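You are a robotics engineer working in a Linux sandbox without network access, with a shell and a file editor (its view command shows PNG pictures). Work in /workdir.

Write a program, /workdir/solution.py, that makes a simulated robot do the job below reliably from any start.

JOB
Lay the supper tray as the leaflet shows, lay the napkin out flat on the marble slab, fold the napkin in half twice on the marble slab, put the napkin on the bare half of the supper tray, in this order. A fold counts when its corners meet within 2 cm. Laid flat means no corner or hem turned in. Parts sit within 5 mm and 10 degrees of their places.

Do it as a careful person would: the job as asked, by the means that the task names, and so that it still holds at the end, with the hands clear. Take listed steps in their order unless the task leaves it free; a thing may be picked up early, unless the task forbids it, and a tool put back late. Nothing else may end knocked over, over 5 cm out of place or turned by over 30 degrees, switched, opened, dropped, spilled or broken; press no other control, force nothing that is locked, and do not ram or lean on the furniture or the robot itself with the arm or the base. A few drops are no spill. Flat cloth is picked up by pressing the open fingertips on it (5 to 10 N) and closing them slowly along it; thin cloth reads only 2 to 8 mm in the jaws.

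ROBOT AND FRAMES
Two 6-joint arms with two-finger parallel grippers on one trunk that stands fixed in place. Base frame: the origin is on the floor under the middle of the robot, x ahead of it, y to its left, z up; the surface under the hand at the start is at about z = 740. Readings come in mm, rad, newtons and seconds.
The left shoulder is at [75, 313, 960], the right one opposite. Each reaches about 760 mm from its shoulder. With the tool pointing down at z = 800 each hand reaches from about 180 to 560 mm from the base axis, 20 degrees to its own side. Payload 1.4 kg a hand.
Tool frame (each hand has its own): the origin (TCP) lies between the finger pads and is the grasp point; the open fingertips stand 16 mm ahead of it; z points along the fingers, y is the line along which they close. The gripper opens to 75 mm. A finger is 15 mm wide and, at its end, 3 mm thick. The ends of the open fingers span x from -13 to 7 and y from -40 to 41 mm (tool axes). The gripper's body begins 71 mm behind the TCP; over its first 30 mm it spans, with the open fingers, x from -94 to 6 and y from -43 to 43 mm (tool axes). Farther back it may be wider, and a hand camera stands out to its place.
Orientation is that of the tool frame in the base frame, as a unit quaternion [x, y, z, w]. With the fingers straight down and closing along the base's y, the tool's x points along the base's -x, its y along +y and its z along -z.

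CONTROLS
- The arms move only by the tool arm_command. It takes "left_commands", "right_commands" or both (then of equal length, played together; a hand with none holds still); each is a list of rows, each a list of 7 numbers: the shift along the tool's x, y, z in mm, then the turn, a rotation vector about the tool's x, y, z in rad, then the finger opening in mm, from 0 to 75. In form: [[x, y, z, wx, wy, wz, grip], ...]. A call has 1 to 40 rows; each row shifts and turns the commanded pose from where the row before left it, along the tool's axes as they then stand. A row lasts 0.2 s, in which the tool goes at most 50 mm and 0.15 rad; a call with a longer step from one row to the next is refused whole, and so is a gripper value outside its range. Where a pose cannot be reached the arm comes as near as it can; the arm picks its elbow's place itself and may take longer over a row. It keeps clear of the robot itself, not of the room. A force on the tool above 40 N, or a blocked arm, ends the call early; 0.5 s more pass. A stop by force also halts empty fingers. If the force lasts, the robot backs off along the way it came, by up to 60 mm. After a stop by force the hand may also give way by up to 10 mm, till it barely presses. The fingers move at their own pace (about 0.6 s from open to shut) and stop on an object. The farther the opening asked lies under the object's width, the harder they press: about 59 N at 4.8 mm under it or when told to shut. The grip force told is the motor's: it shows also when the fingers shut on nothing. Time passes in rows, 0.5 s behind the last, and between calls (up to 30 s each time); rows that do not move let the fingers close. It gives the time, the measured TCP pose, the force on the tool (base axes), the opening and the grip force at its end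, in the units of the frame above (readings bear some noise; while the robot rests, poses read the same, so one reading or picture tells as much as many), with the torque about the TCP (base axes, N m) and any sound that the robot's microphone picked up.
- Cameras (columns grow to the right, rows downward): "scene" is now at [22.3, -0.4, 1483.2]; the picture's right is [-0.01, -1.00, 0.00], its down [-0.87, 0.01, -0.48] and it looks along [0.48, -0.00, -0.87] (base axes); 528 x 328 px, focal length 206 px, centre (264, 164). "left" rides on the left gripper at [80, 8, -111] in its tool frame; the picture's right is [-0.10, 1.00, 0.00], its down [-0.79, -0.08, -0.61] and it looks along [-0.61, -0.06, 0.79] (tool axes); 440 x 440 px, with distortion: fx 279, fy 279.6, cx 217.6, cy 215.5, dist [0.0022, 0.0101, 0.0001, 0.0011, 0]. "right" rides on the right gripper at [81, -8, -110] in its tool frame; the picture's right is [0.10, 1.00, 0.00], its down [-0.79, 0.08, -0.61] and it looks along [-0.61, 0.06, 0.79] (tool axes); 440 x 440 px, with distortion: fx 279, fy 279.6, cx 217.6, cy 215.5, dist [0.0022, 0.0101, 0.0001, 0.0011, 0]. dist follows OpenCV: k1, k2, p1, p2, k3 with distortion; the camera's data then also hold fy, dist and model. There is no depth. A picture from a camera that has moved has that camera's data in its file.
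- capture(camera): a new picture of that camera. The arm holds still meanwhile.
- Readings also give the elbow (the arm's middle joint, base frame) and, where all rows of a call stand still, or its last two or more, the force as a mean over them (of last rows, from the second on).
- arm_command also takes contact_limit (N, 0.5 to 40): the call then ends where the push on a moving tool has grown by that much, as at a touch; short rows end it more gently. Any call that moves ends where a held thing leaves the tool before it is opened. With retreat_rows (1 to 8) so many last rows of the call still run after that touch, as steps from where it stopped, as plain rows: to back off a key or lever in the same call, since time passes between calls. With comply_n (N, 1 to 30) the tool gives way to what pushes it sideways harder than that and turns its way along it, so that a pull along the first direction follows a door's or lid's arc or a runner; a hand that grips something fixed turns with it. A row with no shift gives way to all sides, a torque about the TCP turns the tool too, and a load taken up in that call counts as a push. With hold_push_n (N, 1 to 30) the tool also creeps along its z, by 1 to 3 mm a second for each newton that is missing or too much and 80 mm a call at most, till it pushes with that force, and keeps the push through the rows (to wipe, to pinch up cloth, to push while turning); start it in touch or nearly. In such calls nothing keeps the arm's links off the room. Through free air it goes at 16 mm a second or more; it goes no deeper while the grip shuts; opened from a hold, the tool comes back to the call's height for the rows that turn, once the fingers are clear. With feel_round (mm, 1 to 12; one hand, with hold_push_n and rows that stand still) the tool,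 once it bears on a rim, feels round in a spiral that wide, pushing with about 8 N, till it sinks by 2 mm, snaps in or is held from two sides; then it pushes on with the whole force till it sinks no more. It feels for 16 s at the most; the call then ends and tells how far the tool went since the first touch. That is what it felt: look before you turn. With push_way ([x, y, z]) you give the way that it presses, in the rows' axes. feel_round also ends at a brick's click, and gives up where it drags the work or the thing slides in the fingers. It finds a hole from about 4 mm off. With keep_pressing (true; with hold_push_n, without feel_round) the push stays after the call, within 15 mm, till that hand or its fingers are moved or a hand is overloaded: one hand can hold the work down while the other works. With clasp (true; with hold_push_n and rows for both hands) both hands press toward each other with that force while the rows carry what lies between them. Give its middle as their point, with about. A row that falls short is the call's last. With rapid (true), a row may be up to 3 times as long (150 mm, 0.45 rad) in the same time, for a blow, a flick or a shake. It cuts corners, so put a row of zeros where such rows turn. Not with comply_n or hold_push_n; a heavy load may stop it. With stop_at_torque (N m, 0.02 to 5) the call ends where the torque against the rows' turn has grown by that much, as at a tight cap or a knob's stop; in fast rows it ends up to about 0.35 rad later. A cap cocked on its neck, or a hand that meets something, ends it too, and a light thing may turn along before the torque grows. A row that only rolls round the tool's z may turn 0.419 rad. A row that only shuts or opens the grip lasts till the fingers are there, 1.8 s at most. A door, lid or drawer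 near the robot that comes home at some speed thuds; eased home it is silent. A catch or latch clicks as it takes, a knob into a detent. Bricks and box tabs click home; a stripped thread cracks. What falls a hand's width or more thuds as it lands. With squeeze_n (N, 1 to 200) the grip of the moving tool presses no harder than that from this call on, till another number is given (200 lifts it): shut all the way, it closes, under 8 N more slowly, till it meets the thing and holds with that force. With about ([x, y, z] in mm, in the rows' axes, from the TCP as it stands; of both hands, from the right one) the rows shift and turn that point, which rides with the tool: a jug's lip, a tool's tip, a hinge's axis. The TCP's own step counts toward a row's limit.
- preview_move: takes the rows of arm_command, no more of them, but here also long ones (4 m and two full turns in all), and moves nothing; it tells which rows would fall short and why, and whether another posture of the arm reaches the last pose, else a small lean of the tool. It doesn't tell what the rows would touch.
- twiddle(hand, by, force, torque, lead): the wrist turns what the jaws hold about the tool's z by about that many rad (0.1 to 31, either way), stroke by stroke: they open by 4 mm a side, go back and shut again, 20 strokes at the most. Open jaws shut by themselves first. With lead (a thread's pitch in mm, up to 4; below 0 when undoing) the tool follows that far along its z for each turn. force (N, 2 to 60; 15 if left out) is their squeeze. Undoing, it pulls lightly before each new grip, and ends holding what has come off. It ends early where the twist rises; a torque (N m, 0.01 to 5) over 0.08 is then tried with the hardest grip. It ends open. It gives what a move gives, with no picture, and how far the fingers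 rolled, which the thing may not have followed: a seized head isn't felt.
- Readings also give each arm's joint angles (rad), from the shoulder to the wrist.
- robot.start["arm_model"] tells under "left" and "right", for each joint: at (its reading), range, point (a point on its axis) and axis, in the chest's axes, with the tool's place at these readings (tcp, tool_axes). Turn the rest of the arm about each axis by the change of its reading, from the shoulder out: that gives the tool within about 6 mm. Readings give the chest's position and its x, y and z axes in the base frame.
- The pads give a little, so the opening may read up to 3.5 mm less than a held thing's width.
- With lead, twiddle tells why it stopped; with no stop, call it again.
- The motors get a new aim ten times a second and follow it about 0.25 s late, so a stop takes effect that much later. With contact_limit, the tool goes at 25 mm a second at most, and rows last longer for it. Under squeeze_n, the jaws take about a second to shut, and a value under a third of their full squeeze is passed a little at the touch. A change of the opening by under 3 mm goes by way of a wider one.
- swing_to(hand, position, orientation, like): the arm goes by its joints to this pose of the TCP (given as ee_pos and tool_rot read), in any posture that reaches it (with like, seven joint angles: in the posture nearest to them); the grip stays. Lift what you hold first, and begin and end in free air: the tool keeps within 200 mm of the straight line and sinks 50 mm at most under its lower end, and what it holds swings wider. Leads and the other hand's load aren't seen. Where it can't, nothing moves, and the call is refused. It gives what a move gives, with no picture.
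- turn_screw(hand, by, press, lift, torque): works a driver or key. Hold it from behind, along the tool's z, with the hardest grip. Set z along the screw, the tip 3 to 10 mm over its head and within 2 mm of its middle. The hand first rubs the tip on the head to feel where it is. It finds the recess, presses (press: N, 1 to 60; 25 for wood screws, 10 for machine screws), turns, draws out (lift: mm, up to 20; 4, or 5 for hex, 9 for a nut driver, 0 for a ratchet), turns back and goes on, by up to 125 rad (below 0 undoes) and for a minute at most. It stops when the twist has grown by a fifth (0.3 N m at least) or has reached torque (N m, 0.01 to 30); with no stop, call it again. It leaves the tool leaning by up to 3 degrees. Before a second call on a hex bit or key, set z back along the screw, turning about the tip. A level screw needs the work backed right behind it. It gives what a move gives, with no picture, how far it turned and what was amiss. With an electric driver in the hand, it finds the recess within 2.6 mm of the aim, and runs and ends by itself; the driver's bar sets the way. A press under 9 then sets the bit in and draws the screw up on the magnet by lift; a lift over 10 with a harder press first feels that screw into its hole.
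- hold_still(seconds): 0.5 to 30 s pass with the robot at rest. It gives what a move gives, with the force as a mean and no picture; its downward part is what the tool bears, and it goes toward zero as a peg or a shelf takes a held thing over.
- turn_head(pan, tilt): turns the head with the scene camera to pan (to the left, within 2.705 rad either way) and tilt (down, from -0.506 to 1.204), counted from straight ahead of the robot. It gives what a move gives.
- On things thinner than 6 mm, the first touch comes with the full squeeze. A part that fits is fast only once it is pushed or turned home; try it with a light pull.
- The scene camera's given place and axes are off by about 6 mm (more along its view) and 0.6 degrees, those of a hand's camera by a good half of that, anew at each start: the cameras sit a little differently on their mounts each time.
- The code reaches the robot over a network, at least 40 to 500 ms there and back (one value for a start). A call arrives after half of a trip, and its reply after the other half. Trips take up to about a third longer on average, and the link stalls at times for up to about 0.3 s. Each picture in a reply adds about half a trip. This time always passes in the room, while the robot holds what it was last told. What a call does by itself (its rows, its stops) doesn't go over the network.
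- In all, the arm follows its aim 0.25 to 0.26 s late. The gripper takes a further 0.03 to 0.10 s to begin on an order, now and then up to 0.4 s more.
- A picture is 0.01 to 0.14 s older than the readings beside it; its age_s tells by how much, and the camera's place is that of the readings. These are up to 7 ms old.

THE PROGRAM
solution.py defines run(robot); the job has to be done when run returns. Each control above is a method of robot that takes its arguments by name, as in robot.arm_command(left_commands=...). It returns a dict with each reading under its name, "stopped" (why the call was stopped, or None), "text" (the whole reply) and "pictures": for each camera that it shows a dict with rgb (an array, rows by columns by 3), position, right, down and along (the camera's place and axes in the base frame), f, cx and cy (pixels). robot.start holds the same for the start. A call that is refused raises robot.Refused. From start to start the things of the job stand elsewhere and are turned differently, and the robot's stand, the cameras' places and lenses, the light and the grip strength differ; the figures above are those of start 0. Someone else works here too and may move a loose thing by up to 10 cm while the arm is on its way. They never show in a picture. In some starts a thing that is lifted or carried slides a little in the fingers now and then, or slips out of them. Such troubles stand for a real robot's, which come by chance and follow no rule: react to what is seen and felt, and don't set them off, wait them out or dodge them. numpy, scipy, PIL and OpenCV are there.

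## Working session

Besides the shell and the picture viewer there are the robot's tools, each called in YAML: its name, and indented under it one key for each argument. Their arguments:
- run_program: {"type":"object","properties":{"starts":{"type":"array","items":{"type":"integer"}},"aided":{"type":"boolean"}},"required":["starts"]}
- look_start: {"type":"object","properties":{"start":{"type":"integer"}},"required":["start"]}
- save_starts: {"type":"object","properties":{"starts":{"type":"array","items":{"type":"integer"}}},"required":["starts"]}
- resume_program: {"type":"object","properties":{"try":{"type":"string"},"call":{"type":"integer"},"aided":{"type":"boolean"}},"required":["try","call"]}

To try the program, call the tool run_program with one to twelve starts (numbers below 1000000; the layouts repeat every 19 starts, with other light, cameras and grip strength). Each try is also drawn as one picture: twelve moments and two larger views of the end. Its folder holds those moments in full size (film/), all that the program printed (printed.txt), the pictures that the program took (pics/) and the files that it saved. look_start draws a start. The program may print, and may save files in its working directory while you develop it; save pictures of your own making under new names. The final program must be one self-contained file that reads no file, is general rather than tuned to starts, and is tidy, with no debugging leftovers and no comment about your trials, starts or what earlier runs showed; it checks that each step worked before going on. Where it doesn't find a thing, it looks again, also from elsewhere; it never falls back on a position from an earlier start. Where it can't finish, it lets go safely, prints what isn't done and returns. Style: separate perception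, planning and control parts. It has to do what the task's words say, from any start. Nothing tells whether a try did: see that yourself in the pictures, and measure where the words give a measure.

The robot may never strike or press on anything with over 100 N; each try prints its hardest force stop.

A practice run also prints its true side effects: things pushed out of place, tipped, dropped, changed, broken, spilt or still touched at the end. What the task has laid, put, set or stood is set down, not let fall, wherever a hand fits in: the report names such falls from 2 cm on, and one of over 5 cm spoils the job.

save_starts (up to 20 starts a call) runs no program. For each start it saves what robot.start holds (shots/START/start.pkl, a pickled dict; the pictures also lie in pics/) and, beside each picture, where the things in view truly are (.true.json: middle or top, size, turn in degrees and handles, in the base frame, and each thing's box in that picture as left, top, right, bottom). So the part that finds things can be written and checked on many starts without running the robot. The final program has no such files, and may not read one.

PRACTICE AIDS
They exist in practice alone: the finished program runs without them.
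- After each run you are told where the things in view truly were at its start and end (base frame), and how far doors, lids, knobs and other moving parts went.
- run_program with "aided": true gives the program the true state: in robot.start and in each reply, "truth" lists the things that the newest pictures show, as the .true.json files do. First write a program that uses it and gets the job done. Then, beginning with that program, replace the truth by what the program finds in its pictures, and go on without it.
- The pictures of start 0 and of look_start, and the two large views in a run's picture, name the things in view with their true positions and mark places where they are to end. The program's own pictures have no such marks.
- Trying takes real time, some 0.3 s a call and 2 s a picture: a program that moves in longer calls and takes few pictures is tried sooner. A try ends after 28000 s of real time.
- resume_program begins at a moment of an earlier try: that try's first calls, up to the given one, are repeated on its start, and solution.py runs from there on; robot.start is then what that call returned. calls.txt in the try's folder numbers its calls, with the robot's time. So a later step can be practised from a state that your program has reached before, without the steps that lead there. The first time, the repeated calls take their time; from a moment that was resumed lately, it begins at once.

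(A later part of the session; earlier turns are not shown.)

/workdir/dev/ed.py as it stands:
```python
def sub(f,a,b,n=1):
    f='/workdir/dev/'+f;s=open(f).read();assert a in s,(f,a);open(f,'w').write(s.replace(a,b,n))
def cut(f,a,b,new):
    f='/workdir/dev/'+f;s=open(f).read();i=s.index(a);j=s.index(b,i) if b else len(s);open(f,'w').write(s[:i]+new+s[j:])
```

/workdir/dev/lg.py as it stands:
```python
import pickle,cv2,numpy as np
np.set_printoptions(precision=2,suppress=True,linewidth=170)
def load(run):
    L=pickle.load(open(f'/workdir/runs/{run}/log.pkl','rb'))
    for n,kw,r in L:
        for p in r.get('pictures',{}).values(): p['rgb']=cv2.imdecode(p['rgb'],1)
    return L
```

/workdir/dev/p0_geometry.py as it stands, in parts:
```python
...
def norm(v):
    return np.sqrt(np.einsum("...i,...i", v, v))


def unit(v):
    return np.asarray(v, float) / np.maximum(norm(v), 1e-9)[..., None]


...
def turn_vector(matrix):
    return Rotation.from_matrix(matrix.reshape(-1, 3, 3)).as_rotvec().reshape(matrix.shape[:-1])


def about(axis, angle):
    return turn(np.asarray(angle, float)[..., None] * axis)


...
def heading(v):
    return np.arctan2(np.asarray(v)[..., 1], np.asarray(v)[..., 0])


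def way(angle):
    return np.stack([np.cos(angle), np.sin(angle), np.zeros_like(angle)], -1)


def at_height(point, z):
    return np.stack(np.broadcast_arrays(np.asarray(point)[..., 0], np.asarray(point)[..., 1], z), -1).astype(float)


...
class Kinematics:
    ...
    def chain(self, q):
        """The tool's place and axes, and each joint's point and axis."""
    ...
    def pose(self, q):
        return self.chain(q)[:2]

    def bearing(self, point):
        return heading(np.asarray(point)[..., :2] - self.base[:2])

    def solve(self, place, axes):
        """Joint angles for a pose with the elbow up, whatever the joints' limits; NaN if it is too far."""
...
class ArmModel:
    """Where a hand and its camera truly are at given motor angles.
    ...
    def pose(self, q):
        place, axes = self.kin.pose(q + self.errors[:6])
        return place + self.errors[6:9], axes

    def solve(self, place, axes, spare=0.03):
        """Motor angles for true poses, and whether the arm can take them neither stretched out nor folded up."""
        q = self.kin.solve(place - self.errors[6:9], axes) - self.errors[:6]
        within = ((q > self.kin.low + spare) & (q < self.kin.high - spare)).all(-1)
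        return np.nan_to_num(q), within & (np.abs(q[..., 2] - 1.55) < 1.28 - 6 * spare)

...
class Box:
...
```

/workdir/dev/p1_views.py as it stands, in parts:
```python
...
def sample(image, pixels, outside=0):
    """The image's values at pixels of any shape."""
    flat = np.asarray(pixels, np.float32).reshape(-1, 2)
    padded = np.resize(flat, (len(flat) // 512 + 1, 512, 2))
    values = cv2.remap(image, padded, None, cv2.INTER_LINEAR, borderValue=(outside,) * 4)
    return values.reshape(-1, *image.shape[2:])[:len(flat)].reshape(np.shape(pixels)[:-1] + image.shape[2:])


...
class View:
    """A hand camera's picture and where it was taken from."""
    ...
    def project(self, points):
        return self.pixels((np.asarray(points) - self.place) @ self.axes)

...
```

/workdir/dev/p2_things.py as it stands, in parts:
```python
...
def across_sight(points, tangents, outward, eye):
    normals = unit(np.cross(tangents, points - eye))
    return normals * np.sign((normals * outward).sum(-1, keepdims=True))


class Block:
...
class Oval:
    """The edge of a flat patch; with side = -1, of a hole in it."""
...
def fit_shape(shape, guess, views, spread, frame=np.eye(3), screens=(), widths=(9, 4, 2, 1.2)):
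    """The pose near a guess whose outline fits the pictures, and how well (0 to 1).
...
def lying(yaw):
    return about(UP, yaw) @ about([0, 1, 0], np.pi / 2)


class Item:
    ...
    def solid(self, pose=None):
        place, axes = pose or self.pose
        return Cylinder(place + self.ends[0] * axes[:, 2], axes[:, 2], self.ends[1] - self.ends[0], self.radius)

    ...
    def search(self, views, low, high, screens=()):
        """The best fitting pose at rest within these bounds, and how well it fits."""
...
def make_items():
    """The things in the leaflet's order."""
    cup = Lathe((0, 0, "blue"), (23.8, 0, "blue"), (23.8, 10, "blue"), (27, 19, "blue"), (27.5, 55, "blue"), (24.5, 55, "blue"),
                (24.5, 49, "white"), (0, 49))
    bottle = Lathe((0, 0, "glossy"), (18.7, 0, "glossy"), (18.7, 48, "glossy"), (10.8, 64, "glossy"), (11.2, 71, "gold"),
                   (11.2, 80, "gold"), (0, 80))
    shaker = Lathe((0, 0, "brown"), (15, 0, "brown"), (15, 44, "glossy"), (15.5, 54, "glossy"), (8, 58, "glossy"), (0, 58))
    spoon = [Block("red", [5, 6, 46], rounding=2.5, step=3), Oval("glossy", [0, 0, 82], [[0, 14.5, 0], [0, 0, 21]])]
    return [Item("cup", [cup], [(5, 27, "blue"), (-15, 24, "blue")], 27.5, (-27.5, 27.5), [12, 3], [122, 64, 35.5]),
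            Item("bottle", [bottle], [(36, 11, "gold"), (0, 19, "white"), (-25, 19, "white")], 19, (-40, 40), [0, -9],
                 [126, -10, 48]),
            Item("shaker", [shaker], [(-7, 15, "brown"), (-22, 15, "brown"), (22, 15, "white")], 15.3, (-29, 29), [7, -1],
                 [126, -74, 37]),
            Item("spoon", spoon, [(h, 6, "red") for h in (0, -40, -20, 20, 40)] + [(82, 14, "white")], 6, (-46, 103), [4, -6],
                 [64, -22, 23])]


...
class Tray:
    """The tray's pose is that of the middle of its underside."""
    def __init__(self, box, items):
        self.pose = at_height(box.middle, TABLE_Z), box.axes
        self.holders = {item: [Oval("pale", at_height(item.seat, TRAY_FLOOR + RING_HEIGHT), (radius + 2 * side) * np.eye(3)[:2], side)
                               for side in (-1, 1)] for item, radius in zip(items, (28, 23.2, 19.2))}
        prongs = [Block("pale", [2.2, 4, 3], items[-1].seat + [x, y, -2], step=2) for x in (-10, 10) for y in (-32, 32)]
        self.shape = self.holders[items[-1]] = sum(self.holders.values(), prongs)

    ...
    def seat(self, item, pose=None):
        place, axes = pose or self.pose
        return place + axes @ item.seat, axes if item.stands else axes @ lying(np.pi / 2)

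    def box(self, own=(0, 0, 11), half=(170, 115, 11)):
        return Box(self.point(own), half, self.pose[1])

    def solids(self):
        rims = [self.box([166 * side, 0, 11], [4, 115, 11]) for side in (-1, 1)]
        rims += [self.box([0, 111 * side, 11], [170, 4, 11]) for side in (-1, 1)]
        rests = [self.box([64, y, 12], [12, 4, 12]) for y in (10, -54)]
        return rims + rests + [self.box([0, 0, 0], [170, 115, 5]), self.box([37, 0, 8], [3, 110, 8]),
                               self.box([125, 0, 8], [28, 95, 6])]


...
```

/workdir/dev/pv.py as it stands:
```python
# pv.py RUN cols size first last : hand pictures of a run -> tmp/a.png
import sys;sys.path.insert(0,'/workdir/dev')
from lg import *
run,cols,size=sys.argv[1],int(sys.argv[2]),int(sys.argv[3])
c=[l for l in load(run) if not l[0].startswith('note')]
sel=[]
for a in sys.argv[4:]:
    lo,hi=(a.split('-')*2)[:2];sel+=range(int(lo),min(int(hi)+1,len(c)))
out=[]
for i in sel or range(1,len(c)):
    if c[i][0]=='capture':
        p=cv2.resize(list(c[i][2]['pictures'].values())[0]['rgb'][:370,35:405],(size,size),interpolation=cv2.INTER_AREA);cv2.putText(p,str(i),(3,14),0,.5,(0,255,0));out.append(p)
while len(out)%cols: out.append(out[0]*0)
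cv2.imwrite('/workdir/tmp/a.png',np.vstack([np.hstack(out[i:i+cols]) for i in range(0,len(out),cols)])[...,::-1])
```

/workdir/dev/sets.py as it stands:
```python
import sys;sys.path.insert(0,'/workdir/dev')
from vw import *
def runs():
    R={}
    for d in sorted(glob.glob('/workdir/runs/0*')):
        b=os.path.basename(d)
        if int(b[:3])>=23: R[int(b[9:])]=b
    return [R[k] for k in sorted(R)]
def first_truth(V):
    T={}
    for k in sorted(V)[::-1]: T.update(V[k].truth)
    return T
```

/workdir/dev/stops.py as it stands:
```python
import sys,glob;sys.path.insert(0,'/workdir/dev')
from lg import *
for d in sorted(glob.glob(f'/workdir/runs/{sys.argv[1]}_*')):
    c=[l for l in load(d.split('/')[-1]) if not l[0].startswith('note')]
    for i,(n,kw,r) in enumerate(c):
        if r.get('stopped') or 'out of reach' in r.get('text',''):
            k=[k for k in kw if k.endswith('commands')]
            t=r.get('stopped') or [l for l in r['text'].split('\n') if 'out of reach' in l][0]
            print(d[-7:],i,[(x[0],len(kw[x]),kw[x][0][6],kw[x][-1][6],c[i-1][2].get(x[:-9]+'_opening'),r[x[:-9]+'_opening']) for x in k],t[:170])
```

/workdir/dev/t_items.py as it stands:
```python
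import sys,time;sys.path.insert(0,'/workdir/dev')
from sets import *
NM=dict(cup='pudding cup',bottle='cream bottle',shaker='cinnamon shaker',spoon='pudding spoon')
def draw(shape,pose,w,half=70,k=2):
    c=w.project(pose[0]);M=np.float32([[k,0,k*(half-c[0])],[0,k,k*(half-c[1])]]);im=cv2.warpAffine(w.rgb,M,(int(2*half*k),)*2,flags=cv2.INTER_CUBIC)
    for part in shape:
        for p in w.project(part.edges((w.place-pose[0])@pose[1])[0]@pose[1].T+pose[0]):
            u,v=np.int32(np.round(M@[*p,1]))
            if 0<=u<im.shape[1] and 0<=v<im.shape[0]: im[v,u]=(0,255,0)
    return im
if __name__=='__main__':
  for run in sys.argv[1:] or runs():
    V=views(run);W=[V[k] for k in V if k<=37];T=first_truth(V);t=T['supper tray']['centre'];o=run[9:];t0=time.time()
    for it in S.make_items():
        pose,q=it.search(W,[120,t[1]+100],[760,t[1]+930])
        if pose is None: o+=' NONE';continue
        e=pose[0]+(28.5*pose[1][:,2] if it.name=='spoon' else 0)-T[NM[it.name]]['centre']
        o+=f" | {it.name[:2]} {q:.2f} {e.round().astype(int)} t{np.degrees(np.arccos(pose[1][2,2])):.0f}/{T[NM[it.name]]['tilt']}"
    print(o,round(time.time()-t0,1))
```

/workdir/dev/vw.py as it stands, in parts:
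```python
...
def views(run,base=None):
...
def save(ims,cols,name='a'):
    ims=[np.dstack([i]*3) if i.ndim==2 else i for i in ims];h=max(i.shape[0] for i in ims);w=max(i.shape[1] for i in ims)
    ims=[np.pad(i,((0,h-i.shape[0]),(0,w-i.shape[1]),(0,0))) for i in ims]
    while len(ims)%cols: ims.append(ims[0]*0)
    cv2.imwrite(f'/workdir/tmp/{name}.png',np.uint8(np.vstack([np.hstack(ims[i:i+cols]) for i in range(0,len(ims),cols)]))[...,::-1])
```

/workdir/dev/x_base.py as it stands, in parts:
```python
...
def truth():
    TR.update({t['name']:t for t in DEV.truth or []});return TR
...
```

```bash
cd /workdir && python3 dev/pv.py 031_start0 4 330 61 67 101 113 210 222 331 337 && cp tmp/a.png tmp/b.png; python3 dev/stops.py 031 | cut -c1-260 | head -30
```

```text
start11 408 [('r', 10, 0.0, 0.0, None, 0.0)] stopped in row 10 (right hand): the held thing left the tool; the commanded pose is now the measured one
_start2 82 [('r', 36, 0.0, 0.0, None, 0.0)] stopped in row 8 (right hand): the held thing left the tool; the commanded pose is now the measured one
_start2 336 [('l', 10, 0.0, 0.0, None, 0.0)] stopped in row 9 (left hand): the held thing left the tool; the commanded pose is now the measured one
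_start8 123 [('l', 12, 75.0, 75.0, 66.8, 74.8)] stopped in row 10 (left hand): the arm was blocked (forearm on something outside); the commanded pose is now the measured one
_start8 125 [('l', 10, 75.0, 75.0, 74.8, 74.8)] stopped in row 3 (left hand): the arm was blocked; the commanded pose is now the measured one
_start8 156 [('l', 21, 22.7, 22.7, None, 22.7)] stopped in row 21 (left hand): the arm was blocked (hand on something outside); the commanded pose is now the measured one
```

View /workdir/tmp/b.png

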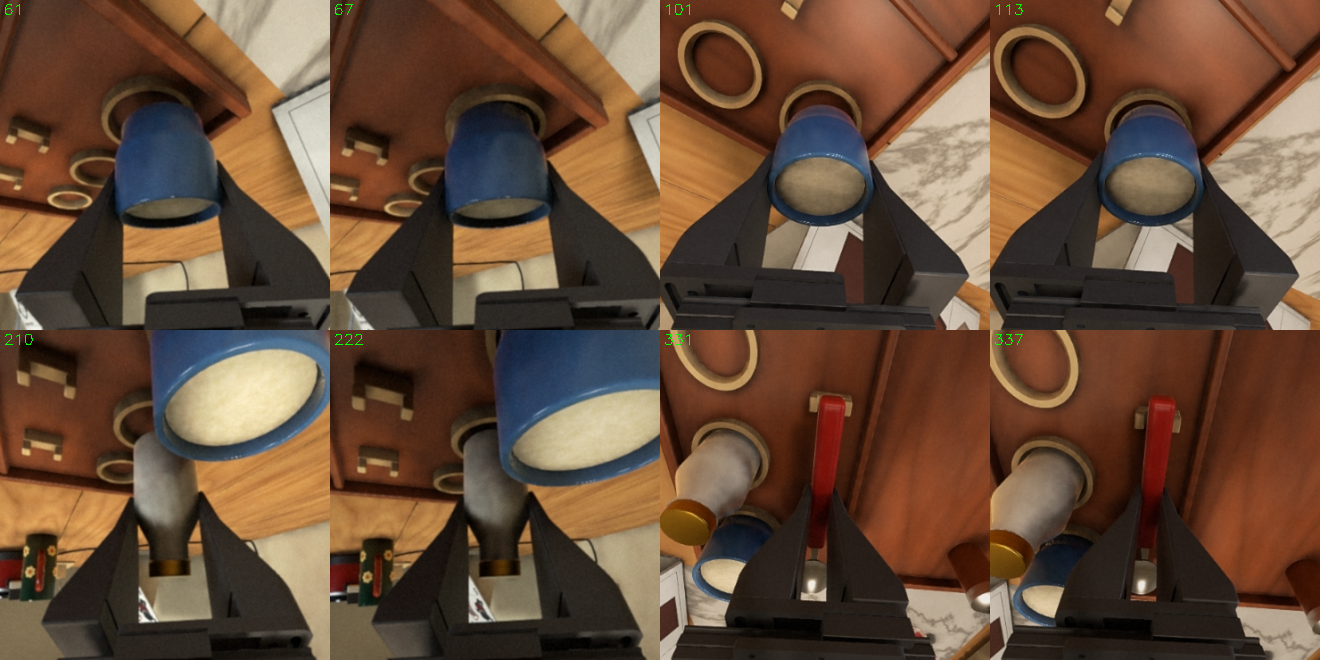

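```bash
cd /workdir && cat > dev/resid.py <<'EOF'
import sys,re;sys.path.insert(0,'/workdir/dev')
from t_items import *
def data(run):
    L=pickle.load(open(f'/workdir/runs/{run}/log.pkl','rb'))
    M={s:S.ArmModel(L[0][2],s) for s in('left','right')};er=[kw for n,kw,r in L if n=='note:models'][-1]
    for s in M: M[s].errors=er[s]['errors']
    C=[];T={}
    for n,kw,r in L:
        if n.startswith('note'): continue
        T={**T,**{t['name']:t for t in r.get('truth') or []}}
        if n!='capture' and 'left_joint angles' in r: last=r
        C.append((kw.get('camera'),last,T))
    out={'left':[],'right':[]}
    for l in open(f'/workdir/runs/{run}/out.txt'):
        w=l.split()
        if w[1]=='PLAN': name=w[2]
        if w[1] in('held','hover') and name!='bottle':
            side,r,T=C[int(w[0])];e=np.array(re.search(r'err \[(.*?)\]',l).group(1).split(),float)
            if np.abs(e).max()<16: out[side].append((np.array(r[side+'_joint angles'])[S.JOINTS],np.array(T[NM[name]]['centre'],float),e,name,w[1]))
    return M,out
def cols(m,q,p):
    place,axes,pts,ax=m.kin.chain(q+m.errors[:6]);J=np.cross(ax,p-pts).T;d=np.radians
    r=S.way(m.kin.bearing(pts[3]));com=place+axes@[-35,0,-110]
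    tq=[((pts[2]-pts[1])*2+(pts[3]-pts[2])*1.3+(com-pts[3])*.8)@r/700,((pts[3]-pts[2])*1.3+(com-pts[3])*.8)@r/700]
    return dict(base=np.c_[J*d([.3,.3,.3,.3,.3,.3]),np.eye(3)*6,axes*3],tilt=np.cross(np.eye(3)[:2],p-pts[0]).T*d(.7),sag=J[:,1:3]*tq*d(1),
      link=np.c_[S.unit(pts[2]-pts[1]),S.unit(pts[3]-pts[2]),ax[1],r]*3,skew=np.cross([r,S.unit(pts[2]-pts[1]),S.unit(pts[3]-pts[2])],p-pts[[1,2,3]]).T*d(.7))
if __name__=='__main__':
  for run in sorted(glob.glob('/workdir/runs/%s_*'%sys.argv[1])):
    M,D=data(os.path.basename(run))
    for s in M:
        if len(D[s])<12: continue
        C=[cols(M[s],q,p) for q,p,*_ in D[s]];e=np.concatenate([d[2] for d in D[s]]);o=f'{run[-7:]} {s[0]} n{len(C)} raw {np.sqrt((e.reshape(-1,3)**2).mean(0)).round(1)}'
        for ks in(['base'],['base','tilt'],['base','sag'],['base','link'],['base','skew'],['base','tilt','sag','link','skew']):
            A=np.vstack([np.hstack([c[k] for k in ks]) for c in C]);x=np.linalg.solve(A.T@A/2+np.eye(A.shape[1]),A.T@e/2);o+=f" | {ks[-1] if len(ks)<4 else 'all'} {(e-A@x).reshape(-1,3).std(0).round(1)}"
            if ks[-1]=='tilt': o+=str((x[-2:]*.7).round(1))
        print(o)
EOF
python3 dev/resid.py 031
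```

```text
_start0 l n15 raw [1.4 6.2 4.2] | base [1.4 1.8 3.4] | tilt [0.8 1.7 1.4][-0.8  1.4] | sag [1.4 1.8 3. ] | link [1.  1.9 2.5] | skew [1.2 1.7 3.2] | all [0.7 1.5 1.1]
_start0 r n33 raw [2.5 2.1 7. ] | base [1.1 1.5 2.6] | tilt [0.9 1.5 2.4][1.3 0.4] | sag [1.  1.4 2.4] | link [0.9 1.4 2.2] | skew [1.1 1.4 2.6] | all [0.9 1.3 2. ]
_start1 l n18 raw [4.5 4.6 3.5] | base [1.7 1.4 2.6] | tilt [1.6 1.4 2.1][-0.3  0.7] | sag [1.7 1.4 2.5] | link [1.7 1.5 2.5] | skew [1.7 1.4 2.5] | all [1.4 1.3 1.8]
start11 l n18 raw [2.1 4.9 2.2] | base [1.9 1.9 1.5] | tilt [1.6 1.8 1.3][-0.5  0.6] | sag [1.8 1.9 1.3] | link [1.8 1.9 1.3] | skew [1.7 1.8 1.5] | all [1.5 1.8 1. ]
start11 r n16 raw [4.9 2.1 3.8] | base [1.4 1.7 3. ] | tilt [1.5 1.4 2.8][-1.4  0.8] | sag [1.5 1.6 2.8] | link [1.5 1.7 2.9] | skew [1.5 1.2 2.3] | all [1.5 1.2 2.2]
start15 l n18 raw [5.  2.9 2.2] | base [1.5 1.9 2.1] | tilt [1.2 1.8 1.3][-0.2  1.3] | sag [1.5 1.9 2.1] | link [1.4 1.9 1.9] | skew [1.3 1.7 1.9] | all [1.1 1.6 1.1]
start15 r n56 raw [5.  4.7 4.5] | base [1.9 1.8 1.7] | tilt [1.9 1.8 1.6][0.8 0.3] | sag [2.  1.8 1.6] | link [1.9 1.8 1.6] | skew [1.9 1.8 1.7] | all [1.9 1.8 1.5]
_start2 l n25 raw [5.4 6.6 3.7] | base [1.8 1.6 3.4] | tilt [1.6 1.5 2.9][0.1 1.1] | sag [1.8 1.6 3.3] | link [1.7 1.6 3.2] | skew [1.7 1.5 3.3] | all [1.5 1.5 2.7]
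_start2 r n22 raw [ 6.4 11.7  2. ] | base [1.1 1.2 1.5] | tilt [1.  1.2 1.4][0.8 0.6] | sag [1.1 1.2 1.5] | link [1.1 1.2 1.5] | skew [1.  1.2 1.5] | all [1.  1.1 1.3]
_start3 l n60 raw [1.8 2.1 2.3] | base [1.2 1.7 1.7] | tilt [1.1 1.7 1.4][0.1 0.7] | sag [1.2 1.7 1.6] | link [1.1 1.6 1.2] | skew [1.2 1.7 1.7] | all [1.1 1.6 1.1]
_start9 l n30 raw [ 4.4 10.1  1.4] | base [2.  2.3 1.4] | tilt [2.  2.3 1.1][-0.1  0.7] | sag [2.  2.3 1.4] | link [2.  2.3 1.2] | skew [2.  2.3 1.4] | all [2.  2.3 1.1]
_start9 r n13 raw [2.3 2.2 4.1] | base [1.1 1.  1.7] | tilt [1.1 0.9 1.3][-1.1 -0.7] | sag [1.1 1.1 1.5] | link [1.1 1.  1.5] | skew [1.2 0.9 1.5] | all [1.2 0.9 1. ]
```

```bash
cd /workdir
cat > dev/t_tray.py <<'EOF'
import sys,re;sys.path.insert(0,'/workdir/dev')
from t_items import *
def cached(run):
    f=f'/workdir/tmp/c_{run}.pkl'
    if not os.path.exists(f):
        V=views(run);L=load(run);c=[l for l in L if not l[0].startswith('note')]
        pickle.dump((c[0][2],{v.model.side:(v.model.errors,v.model.white) for v in V.values()},{k:(v.model.side,c[k][2]['pictures'][v.model.side],v.q,v.opening,v.truth) for k,v in V.items()}),open(f,'wb'))
    st,er,D=pickle.load(open(f,'rb'));M={s:S.ArmModel(st,s) for s in er}
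    for s in M: M[s].errors,M[s].white=er[s]
    def get(k):
        s,p,q,o,T=D[k];v=S.View(p,M[s],q,o);v.truth=T;return v
    return get,sorted(D)
def true_tray(T,items):
    t=T['supper tray'];return S.Tray(S.Box(t['centre'],[1,1,1],S.about(S.UP,np.radians(t['yaw']+90))),items)
def allruns(n): return [os.path.basename(r) for r in sorted(glob.glob(f'/workdir/runs/{n}_*'))]
if __name__=='__main__':
  R=[];ims=[]
  for run in allruns('031'):
    get,K=cached(run);items=S.make_items()
    for k in [k for k in K if k>37][:2]:
        v=get(k);tr=true_tray(v.truth,items);rim=[S.Block('tray',[170,115,11],[0,0,11],step=4)]
        p,q=S.fit_shape(tr.shape+rim,tr.pose,[v],[10,10,8,.02,.02,.03],widths=(12,6,3,2,1.2,1.2))
        r=[(S.fit_shape(sh,p,[v],[3,3,.01,1e-4,1e-4,1e-4],widths=(3,1.5,1.2))[0][0]-p[0])[:2] for sh in [tr.holders[i] for i in items[:3]]+[tr.shape[0:4:2],tr.shape[1:4:2],rim]]
        R.append(np.ravel(r));print(run[9:],v.model.side[0],round(q,2),(p[0]-tr.pose[0]).round(1),np.degrees(S.turn_vector(p[1])).round(1),R[-1].round(1));ims.append(draw(tr.shape+rim,(p[0],p[1]),v,200,1.6))
  print(np.median(R,0));save(ims[:2],2)
  print(v.truth['supper tray'],v.truth['pudding spoon'])
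EOF
python3 dev/t_tray.py
```

```text
0 r 0.55 [-1.7  1.6 -5.1] [-1.8 -0.6 -0.5] [ 0.1  0.7  0.3  0.4 -0.3 -0.2  0.3 -0.2  0.4  0.1 -2.9 -0.2]
0 r 0.5 [-2.1 -0.6 -4.8] [-1.   1.3 -0.2] [-0.5  0.7  0.7 -0.   1.4 -1.4 -0.5  0.4 -0.6  0.3 -0.3 -0.1]
1 r 0.54 [ 1.6  5.2 -4.9] [-2.1 -0.8 -0.8] [ 0.3  0.4  0.7  0.3 -0.3 -0.1 -0.4 -0.5  0.1 -0.9 -3.2 -0.1]
1 r 0.57 [ 0.3  3.  -2.8] [ 0.4 -0.8  0.4] [-0.1 -0.6  0.3  0.4 -0.1 -0.4 -0.4  0.6  0.1  0.8 -3.2  0.8]
11 r 0.49 [-0.6  2.6 -5.6] [-2.1 -1.1 -0.9] [ 0.2  0.4  0.6  0.4 -0.3 -0.1 -0.3 -0.5 -0.2 -0.2 -3.2 -0.1]
11 r 0.54 [-1.8  1.8 -2.9] [ 0.3 -0.8  0.3] [-0.1 -0.5  0.3  0.4 -0.1 -0.5 -0.4  0.8  0.2  0.9 -3.1  0.9]
15 r 0.52 [-3.1  6.5 -6.6] [-1.8 -1.1 -0.8] [-0.2  0.8  0.4  0.4 -0.2 -0.3 -0.1 -0.1  0.1 -0.1 -3.9 -0. ]
15 r 0.52 [-3.6  2.6 -9.8] [-2.  -0.9 -0.1] [-0.   0.5  0.8  0.3 -0.2 -0.5 -0.6 -0.2  0.1 -0.5 -2.  -0. ]
2 l 0.56 [-5.3  7.1  0.4] [-0.  -1.1  0.5] [-0.1 -0.3  0.3  0.4 -0.1 -0.5 -0.4  0.6  0.2  0.8 -3.3  0.7]
2 l 0.54 [-5.4  5.1 -2.7] [-2.1 -0.4 -0.7] [ 0.7  0.5  0.7  0.3 -0.2 -0.3 -1.  -0.1 -0.4 -0.1 -2.7  0.1]
3 l 0.59 [ 0.9  1.7 -3.7] [-0.6 -1.4  0.2] [-0.3 -0.4  0.2  0.4 -0.2 -0.4  0.1  0.   0.5  0.4 -4.5  0.8]
3 l 0.46 [-0.   1.1 -5.8] [ 0.9 -3.6  0.1] [-0.1 -0.2  0.5  0.9  0.1 -0.2 -2.3 -1.4 -1.2  0.2 -2.8 -3.9]
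8 r 0.56 [-1.2  7.1 -5.7] [-1.4 -1.3 -0. ] [-0.1  0.7  0.2  0.3 -0.3 -0.2  0.5  0.5  0.3  0.4 -4.2 -0.4]
8 r 0.54 [-1.2  3.3 -7.1] [-1.8  0.2  0.1] [-0.1  0.7  1.   0.2  0.4 -0.8 -0.7  0.3 -0.  -0.4 -1.5  0.1]
9 r 0.54 [ 3.  -1.4 -4.6] [-1.5 -0.4 -0.4] [ 0.4  0.5  0.6  0.3 -0.4 -0.1 -1.3 -0.1 -0.4 -0.1 -2.  -0.4]
9 r 0.6 [ 2.4 -2.4 -2. ] [-1.2  0.5  0.4] [-0.2  0.6  0.3  0.2 -0.  -0.3  0.4 -0.6 -0.6 -0.3 -0.5 -0.1]
[-0.13  0.5   0.44  0.35 -0.16 -0.29 -0.42 -0.07  0.09  0.04 -2.97 -0.04]
{'name': 'supper tray', 'centre': [450.0, -50.0, 752.0], 'size': [230.0, 340.0, 24.0], 'yaw': -90.0, 'tilt': 0, 'foot_top_z': [740.0, 764.0]} {'name': 'pudding spoon', 'centre': [347.0, 563.0, 765.0], 'size': [149.0, 29.0, 11.0], 'yaw': -91.0, 'tilt': 0, 'foot_top_z': [760.0, 771.0]}
```

View /workdir/tmp/a.png

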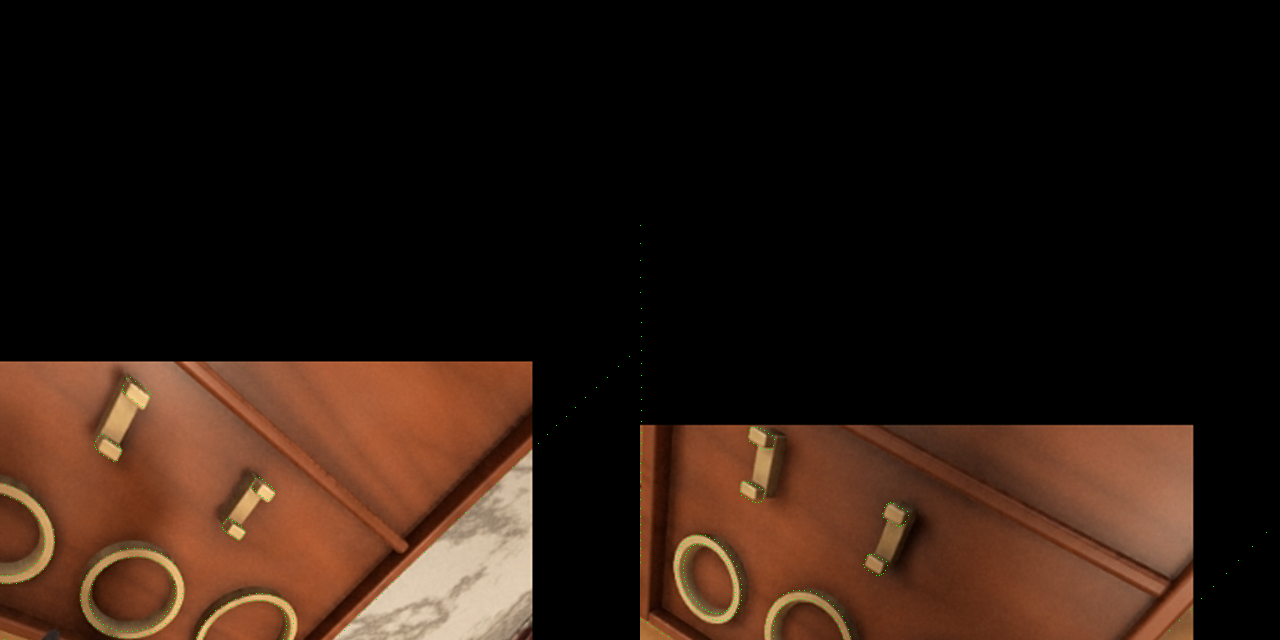

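```bash
cd /workdir && cat > dev/t_tray2.py <<'EOF'
import sys,re;sys.path.insert(0,'/workdir/dev')
from t_tray import *
W=[]
for run in allruns('031')+allruns('030'):
    get,K=cached(run)
    for k in K:
        if k>42 and run[:3]=='031': break
        v=get(k)
        if 'supper tray' not in v.truth: continue
        c=S.at_height(np.array(v.truth['supper tray']['centre']),740);px=v.project(c+[[122,64,16],[126,-74,16],[64,10,20],[64,-54,20]])
        if (S.sample(v.clear,px)>0).sum()>=3 and S.norm(v.place-c-[110,0,0])<400:
            v.place=v.place-c;v.tool=(v.tool[0]-c,v.tool[1]);v.p0=v.place.copy();v.k=k;W.append(v)
print(len(W))
class Line:
    def __init__(s,a,b,out): s.p=np.linspace(a,b,30);s.t=S.unit(np.subtract(b,a));s.o=np.array(out)
    def edges(s,eye):
        k=((eye-s.p)@s.o<-10);return s.p[k],S.across_sight(s.p,s.t,s.o+S.UP,eye)[k],np.full(k.sum(),'tray')
ring=lambda a,b:[S.Oval('pale',np.zeros(3),r*np.eye(3)[:2],s) for r,s in((a,-1),(b,1))]
parts=[[ring(26,30),[122,64,16]],[ring(21.2,25.2),[126,-10,16]],[ring(17.2,21.2),[126,-74,16]]]
parts+=[[[S.Block('pale',[2.2,4,3],[x,0,0],step=2) for x in(-10,10)],[64,y,21]] for y in(10,-54)]
parts+=[[[Line([170,-100,0],[170,100,0],[1,0,0]),Line([-170,-100,0],[-170,100,0],[-1,0,0]),Line([-150,115,0],[150,115,0],[0,1,0]),Line([-150,-115,0],[150,-115,0],[0,-1,0])],[0,0,22]]]
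class Mv:
    def __init__(s,p,o): s.p,s.o=p,np.array(o,float)
    def edges(s,eye): a,b,c=s.p.edges(eye-s.o);return a+s.o,b,c
I=np.eye(3)
for it in range(14):
    sh=[Mv(p,o) for ps,o in parts for p in ps]
    for v in W:
        (p,R),q=S.fit_shape(sh,(np.zeros(3),I),[v],[8,8,6,1e-4,1e-4,.01 if it==2 else 1e-4],widths=(9,4,2,1.2) if it==0 else (2,1.2));v.place=(v.place-p)@R;v.axes=R.T@v.axes
    for pt in parts: pt[1]=S.fit_shape(pt[0],(np.array(pt[1],float),I),W,[5,5,5,1e-5,1e-5,1e-5],widths=(3,1.2))[0][0]
    if it%4==1: print(np.array([p[1] for p in parts]).ravel().round(1))
print('cam shift close',np.median([v.place-v.p0 for v in W if v.k>37],0),'survey',np.median([v.place-v.p0 for v in W if v.k<=37],0))
for (ps,o),r in zip(parts,(26,21.2,17.2)):
    print([max(np.arange(r0-1.5,r0+1.5,.1),key=lambda x:S.fit_shape([S.Oval('pale',o,x*I[:2],s)],(np.zeros(3),I),W[::2],[1e-3]*3+[1e-5]*3,widths=(1,))[1]).round(1) for r0,s in((r,-1),(r+4,1))])
pickle.dump(([p[1] for p in parts]),open('/workdir/tmp/parts.pkl','wb'))
C=[v for v in W if v.k>37];save([draw([Mv(p,[-100,0,0]) for p in sh],(np.array([100.,0,0]),I),v,130,2.5) for v in (C[0],C[-3])],2)
EOF
time python3 dev/t_tray2.py
```

```text
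51
[121.2  63.3  16.5 126.3  -9.8  16.1 126.1 -74.   16.1  63.8  10.2  20.5  63.9 -53.1  20.4  -1.1  -1.1  18.6]
[121.2  63.   16.6 126.2  -9.8  16.2 126.1 -73.9  16.1  63.9  10.1  20.6  63.9 -53.   20.3  -1.1  -1.1  18.3]
[121.2  63.   16.7 126.2  -9.8  16.2 126.1 -73.9  16.1  64.   10.1  20.6  64.  -53.   20.3  -1.1  -1.   18.3]
[121.2  62.9  16.7 126.2  -9.8  16.3 126.1 -73.9  16.1  64.   10.1  20.6  64.  -53.   20.3  -1.1  -1.   18.3]
cam shift close [ 2.7  -3.73  0.82] survey [ 4.57 -5.91 -0.42]
[np.float64(26.2), np.float64(30.1)]
[np.float64(21.3), np.float64(25.3)]
[np.float64(17.4), np.float64(21.3)]
real	0m24.833s
user	0m22.078s
sys	0m0.589s
```

View /workdir/tmp/a.png

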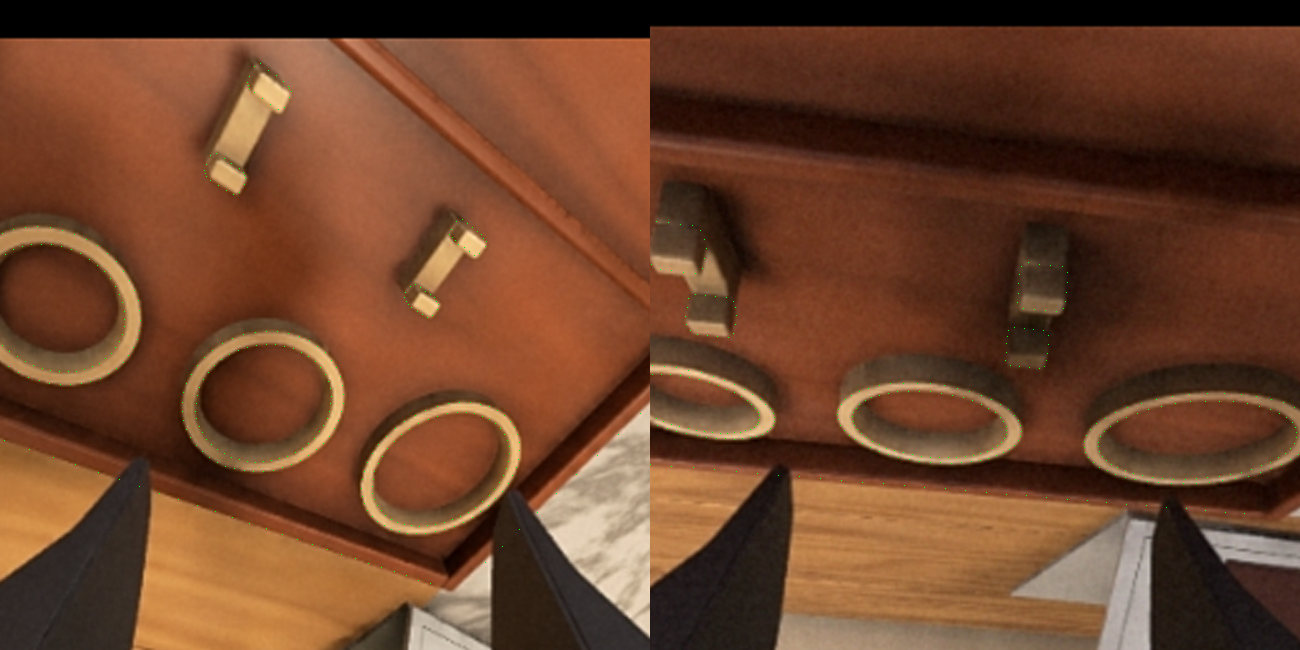

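```bash
cd /workdir && python3 - <<'EOF'
import sys;sys.path.insert(0,'dev')
from ed import *
f='p2_things.py'
sub(f,'[122, 64, 35.5]','[122.2, 64.2, 35.5]');sub(f,'[126, -10, 48]','[127.2, -8.7, 48]');sub(f,'[126, -74, 37]','[127.1, -72.8, 37]');sub(f,'[64, -22, 23]','[65, -20.3, 23]')
sub(f,'(28, 23.2, 19.2)','(28.2, 23.3, 19.3)');sub(f,'[x, y, -2], step=2) for x in (-10, 10) for y in (-32, 32)','[x, y, -2.5], step=2) for x in (-10, 10) for y in (-31.7, 31.7)')
sub(f,'self.box([64, y, 12], [12, 4, 12]) for y in (10, -54)','self.box([65, y, 12], [12, 4, 12]) for y in (11, -52)')
EOF
cat > dev/t_seat.py <<'EOF'
import sys,re;sys.path.insert(0,'/workdir/dev')
from t_tray import *
def tpose(it,T):
    t=T[NM[it.name]];c=np.array(t['centre'],float)
    return (c,np.eye(3)) if it.stands else (c+28.5*S.way(np.radians(t['yaw'])),S.lying(np.radians(t['yaw']+180)))
def cases(n):
  for run in allruns(n):
    get,K=cached(run);last=0
    for l in open(f'/workdir/runs/{run}/out.txt'):
        w=l.split()
        if w[1]=='PLAN': name=w[2]
        if w[1]=='held': e=np.array(re.search(r'err \[(.*?)\]',l).group(1).split(),float)
        if w[1]=='seat' and int(w[0])-last>9:
            last=int(w[0]);yield run,last,get(last),name,e
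if __name__=='__main__':
  rs=np.random.RandomState(0);R={};ims=[]
  for run,k,v,name,e in cases('031'):
    items=S.make_items();it=[i for i in items if i.name==name][0];T=v.truth;tr=true_tray(T,items);p=tpose(it,T);true=p[0]-tr.seat(it)[0];e=np.clip(e,-8,8)
    oth=[i.solid((tpose(i,T)[0]+e,tpose(i,T)[1])) for i in items if i is not it and NM[i.name] in T]
    fr=S.about(S.UP,S.heading(v.tool[1][:,1])-np.pi/2)
    pose,q=S.fit_shape(it.shape,(p[0]+e,p[1]),[v],[4,4,4,.03,.05,.05 if name=='spoon' else 1e-3],fr,oth,widths=(9,4,2,1.2))
    tp,q2=S.fit_shape(tr.shape,(tr.pose[0]+e+rs.randn(3)*2,tr.pose[1]),[v],[6,6,6,1e-4,1e-4,.01],screens=[it.solid(pose)]+oth,widths=(10,5,2.5,1.2))
    err=pose[0]-tr.seat(it,tp)[0]-true;c=S.unit(S.at_height(v.place-p[0],0));tilt=np.degrees(np.arcsin(-v.tool[1][2,0]))
    r=[err@c,np.cross(c,err)[2],err[2],q,q2];R.setdefault((name,bool(tilt>20)),[]).append(r)
    if S.norm(err[:2])>2.8: print(run,k,name,round(tilt),np.round(r,2),true.round());ims+=[draw(it.shape,pose,v,110,1.4)]
  for k in sorted(R): print(k,len(R[k]),np.median(R[k],0),np.std(R[k],0))
  if ims: save(ims[:8],4)
EOF
python3 dev/t_seat.py
```

```text
031_start0 59 cup 28 [-5.91  0.55 -6.33  0.52  0.49] [-9.  4. 56.]
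031_start0 73 cup 29 [-7.19  0.48 -4.49  0.47  0.39] [-3.  1.  6.]
031_start0 208 bottle 38 [-3.   -0.87 -2.98  0.35  0.47] [-5.  7. 61.]
031_start0 222 bottle 39 [-6.76  0.48 -2.73  0.3   0.37] [-0. -0.  9.]
031_start1 59 cup 36 [-6.91  0.03 -5.23  0.52  0.44] [-10.  11.  56.]
031_start1 75 cup 45 [-13.12   1.02  -1.51   0.44   0.31] [-3.  4.  4.]
031_start1 89 cup 46 [-14.81  -0.28  -1.7    0.44   0.31] [-2.  3.  2.]
031_start1 105 cup 46 [-14.64   1.28  -0.77   0.44   0.3 ] [-2.  4.  2.]
031_start1 172 bottle 11 [-4.19  1.07 -4.05  0.33  0.65] [-14.  -9.  75.]
031_start1 186 bottle 11 [-12.98   3.25  -6.93   0.25   0.54] [-20.  -1.  22.]
031_start11 58 cup 36 [-6.63  1.13 -4.23  0.51  0.44] [-12.   5.  54.]
031_start11 72 cup 44 [-5.34  1.9  -0.27  0.36  0.37] [-0.  7.  8.]
031_start11 86 cup 44 [-3.78  2.22  0.17  0.4   0.36] [-0.  6.  6.]
031_start11 100 cup 44 [-14.71   2.7   -0.08   0.43   0.35] [-2.  5.  2.]
031_start15 59 cup 13 [-3.35  1.05 -4.62  0.58  0.54] [-5.  6. 60.]
031_start15 73 cup 14 [-5.    1.95 -5.19  0.54  0.52] [ 3.  5. 12.]
031_start15 87 cup 12 [-4.4   2.56 -5.49  0.53  0.47] [-7. 10.  8.]
031_start15 99 cup 13 [-3.68  1.93 -4.37  0.55  0.47] [-3. -0.  8.]
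031_start15 464 spoon -5 [-2.69 -1.51 -3.46  0.44  0.61] [-2. -2. 73.]
031_start15 491 spoon -11 [-2.23 -2.52 -1.63  0.32  0.62] [-3. -3. 69.]
031_start15 552 spoon -9 [-2.07 -2.42 -1.7   0.2   0.51] [-1. -2. 71.]
031_start2 103 cup -46 [-2.65  1.92 -2.63  0.49  0.56] [-0. -6. 54.]
031_start2 119 cup -45 [-2.86  0.58 -2.4   0.47  0.58] [ 2. -7.  8.]
031_start2 133 cup -44 [-2.93  0.56 -1.93  0.47  0.57] [  1. -10.   8.]
031_start2 173 bottle 15 [-2.84  4.5  -5.32  0.14  0.58] [-3.  3. 63.]
031_start2 187 bottle 40 [ -4.7    5.74 -10.28   0.13   0.43] [ 6. 12. 20.]
031_start2 218 shaker 22 [-2.45 -1.65 -3.43  0.39  0.6 ] [-6. -1. 69.]
031_start2 282 spoon 9 [ 0.72 -4.81 -0.95  0.28  0.52] [-6. -6. 65.]
031_start2 296 spoon 25 [-4.44 -2.93  1.98  0.13  0.25] [-1.  2. 19.]
031_start2 310 spoon 30 [-0.97 -3.44  3.92  0.12  0.22] [-0. -2. 16.]
031_start3 58 cup 28 [-5.45  1.03 -4.43  0.56  0.58] [-12.   7.  60.]
031_start3 72 cup 29 [-4.95  1.44 -3.09  0.51  0.49] [-8.  5. 12.]
031_start3 95 cup 28 [-6.06  1.8  -4.17  0.56  0.59] [-12.   9.  62.]
031_start3 109 cup 30 [-5.71  2.35 -3.95  0.51  0.49] [-7.  6. 12.]
031_start3 131 cup 28 [-5.76  1.06 -4.34  0.56  0.6 ] [-11.   6.  62.]
031_start3 145 cup 30 [-6.35  2.17 -3.63  0.54  0.5 ] [-6.  6. 14.]
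031_start3 170 cup 27 [-6.    1.42 -4.73  0.53  0.58] [-9. 12. 62.]
031_start3 184 cup 29 [-6.32  1.95 -4.02  0.5   0.49] [-4.  7. 12.]
031_start3 206 cup 27 [-4.56  0.97 -4.32  0.56  0.6 ] [-11.   5.  62.]
031_start3 220 cup 29 [-6.32  2.13 -4.36  0.51  0.53] [-4.  9. 14.]
031_start3 244 cup 29 [-5.23  1.72 -4.7   0.56  0.6 ] [-9.  5. 64.]
031_start3 258 cup 31 [-5.54  2.08 -3.83  0.54  0.51] [-5.  6. 16.]
031_start3 272 cup 31 [-5.16  2.17 -3.62  0.51  0.49] [-7.  2. 14.]
031_start3 284 cup 31 [-5.31  2.   -3.57  0.53  0.53] [-0.  3. 10.]
031_start3 441 spoon 8 [-3.02 -1.34 -2.83  0.42  0.58] [-11.  -3.  69.]
031_start3 455 spoon 8 [-4.03 -0.7  -1.37  0.35  0.54] [ 2.  7. 14.]
031_start8 59 cup 28 [-6.57  0.65 -5.59  0.51  0.5 ] [-11.   9.  58.]
031_start8 73 cup 30 [-6.34  0.31 -3.4   0.44  0.42] [-5. 10. 10.]
031_start9 57 cup 26 [-6.95  0.09 -4.77  0.57  0.48] [-15.   3.  64.]
031_start9 71 cup 27 [-4.66  0.74 -3.41  0.52  0.34] [-8.  8. 10.]
031_start9 97 cup 41 [-5.77  2.04 -3.3   0.56  0.42] [-9. 15. 50.]
031_start9 111 cup 44 [-6.48  2.32 -2.07  0.52  0.34] [-4.  6. 10.]
031_start9 135 cup 33 [-6.86  1.89 -4.78  0.56  0.46] [-10.  23.  56.]
031_start9 149 cup 36 [-6.72  1.46 -3.92  0.55  0.35] [-8.  7. 14.]
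031_start9 163 cup 35 [-7.3   2.59 -4.25  0.55  0.37] [-6. 12. 10.]
031_start9 175 cup 36 [-6.49  0.5  -3.24  0.5   0.37] [-8. -5.  8.]
('bottle', False) 9 [-1.37  0.86 -5.32  0.27  0.56] [4.05 1.59 2.38 0.06 0.06]
('bottle', True) 6 [-2.46  0.84 -2.86  0.28  0.41] [2.29 2.08 3.33 0.07 0.03]
('cup', False) 14 [-2.56  1.67 -3.38  0.54  0.56] [1.25 0.67 2.16 0.04 0.08]
('cup', True) 36 [-6.19  1.45 -3.87  0.52  0.47] [2.96 0.77 1.64 0.05 0.09]
('shaker', True) 4 [-1.73 -1.06 -1.08  0.36  0.47] [0.5  0.32 1.06 0.02 0.06]
('spoon', False) 37 [-1.07  0.35 -2.71  0.4   0.61] [1.03 1.44 2.58 0.06 0.05]
('spoon', True) 2 [-2.7  -3.19  2.95  0.13  0.23] [1.73 0.26 0.97 0.01 0.01]
```

```bash
cd /workdir && cat > tmp/t1.py <<'EOF'
import sys;sys.path.insert(0,'/workdir/dev')
from t_seat import *
ims=[]
for run,k,name in(('031_start3',58,'cup'),('031_start0',101,'cup'),('031_start0',208,'bottle'),('031_start2',218,'shaker'),('031_start11',151,'bottle'),('031_start0',331,'spoon')):
    get,K=cached(run);v=get(min(K,key=lambda x:abs(x-k)))
    items=S.make_items();it=[i for i in items if i.name==name][0];T=v.truth;tr=true_tray(T,items);p=tpose(it,T)
    tp,q2=S.fit_shape(tr.shape,tr.pose,[v],[9,9,6,1e-4,1e-4,.01],screens=[it.solid(p)],widths=(20,10,5,2.5,1.2))
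    print(q2,tp[0]-tr.pose[0],T[NM[name]]);im=draw(it.shape,(p[0]+tp[0]-tr.pose[0],p[1]),v,85,2.5);m=(im==[0,255,0]).all(2);im[cv2.dilate(np.uint8(m),np.ones((2,2)))>0]=(0,255,0);ims.append(im)
save(ims,3)
EOF
python3 tmp/t1.py
```

```text
0.5762112938612438 [-2.82  2.74  2.62] {'name': 'pudding cup', 'centre': [510.0, 71.0, 835.0], 'size': [56.0, 56.0, 55.0], 'yaw': 4.0, 'tilt': 4, 'foot_top_z': [805.0, 865.0]}
0.5917524278929608 [-4.37  2.7  -2.82] {'name': 'pudding cup', 'centre': [469.0, -84.0, 803.0], 'size': [56.0, 56.0, 55.0], 'yaw': 175.0, 'tilt': 2, 'foot_top_z': [775.0, 832.0]}
0.4111606532410345 [-2.65 -5.76  5.99] {'name': 'cream bottle', 'centre': [472.0, -152.0, 849.0], 'size': [38.0, 38.0, 80.0], 'yaw': 17.0, 'tilt': 1, 'foot_top_z': [809.0, 890.0]}
0.6015439955357673 [-7.73  5.72  3.96] {'name': 'cinnamon shaker', 'centre': [471.0, -75.0, 846.0], 'size': [31.0, 31.0, 58.0], 'yaw': 116.0, 'tilt': 1, 'foot_top_z': [817.0, 876.0]}
0.5184153968569307 [-2.95  0.27  0.18] {'name': 'cream bottle', 'centre': [521.0, -151.0, 814.0], 'size': [38.0, 38.0, 80.0], 'yaw': 101.0, 'tilt': 1, 'foot_top_z': [773.0, 854.0]}
0.4063948382617885 [-3.81 -0.45 -3.88] {'name': 'pudding spoon', 'centre': [415.0, -140.0, 792.0], 'size': [149.0, 29.0, 11.0], 'yaw': -89.0, 'tilt': 1, 'foot_top_z': [786.0, 799.0]}
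```

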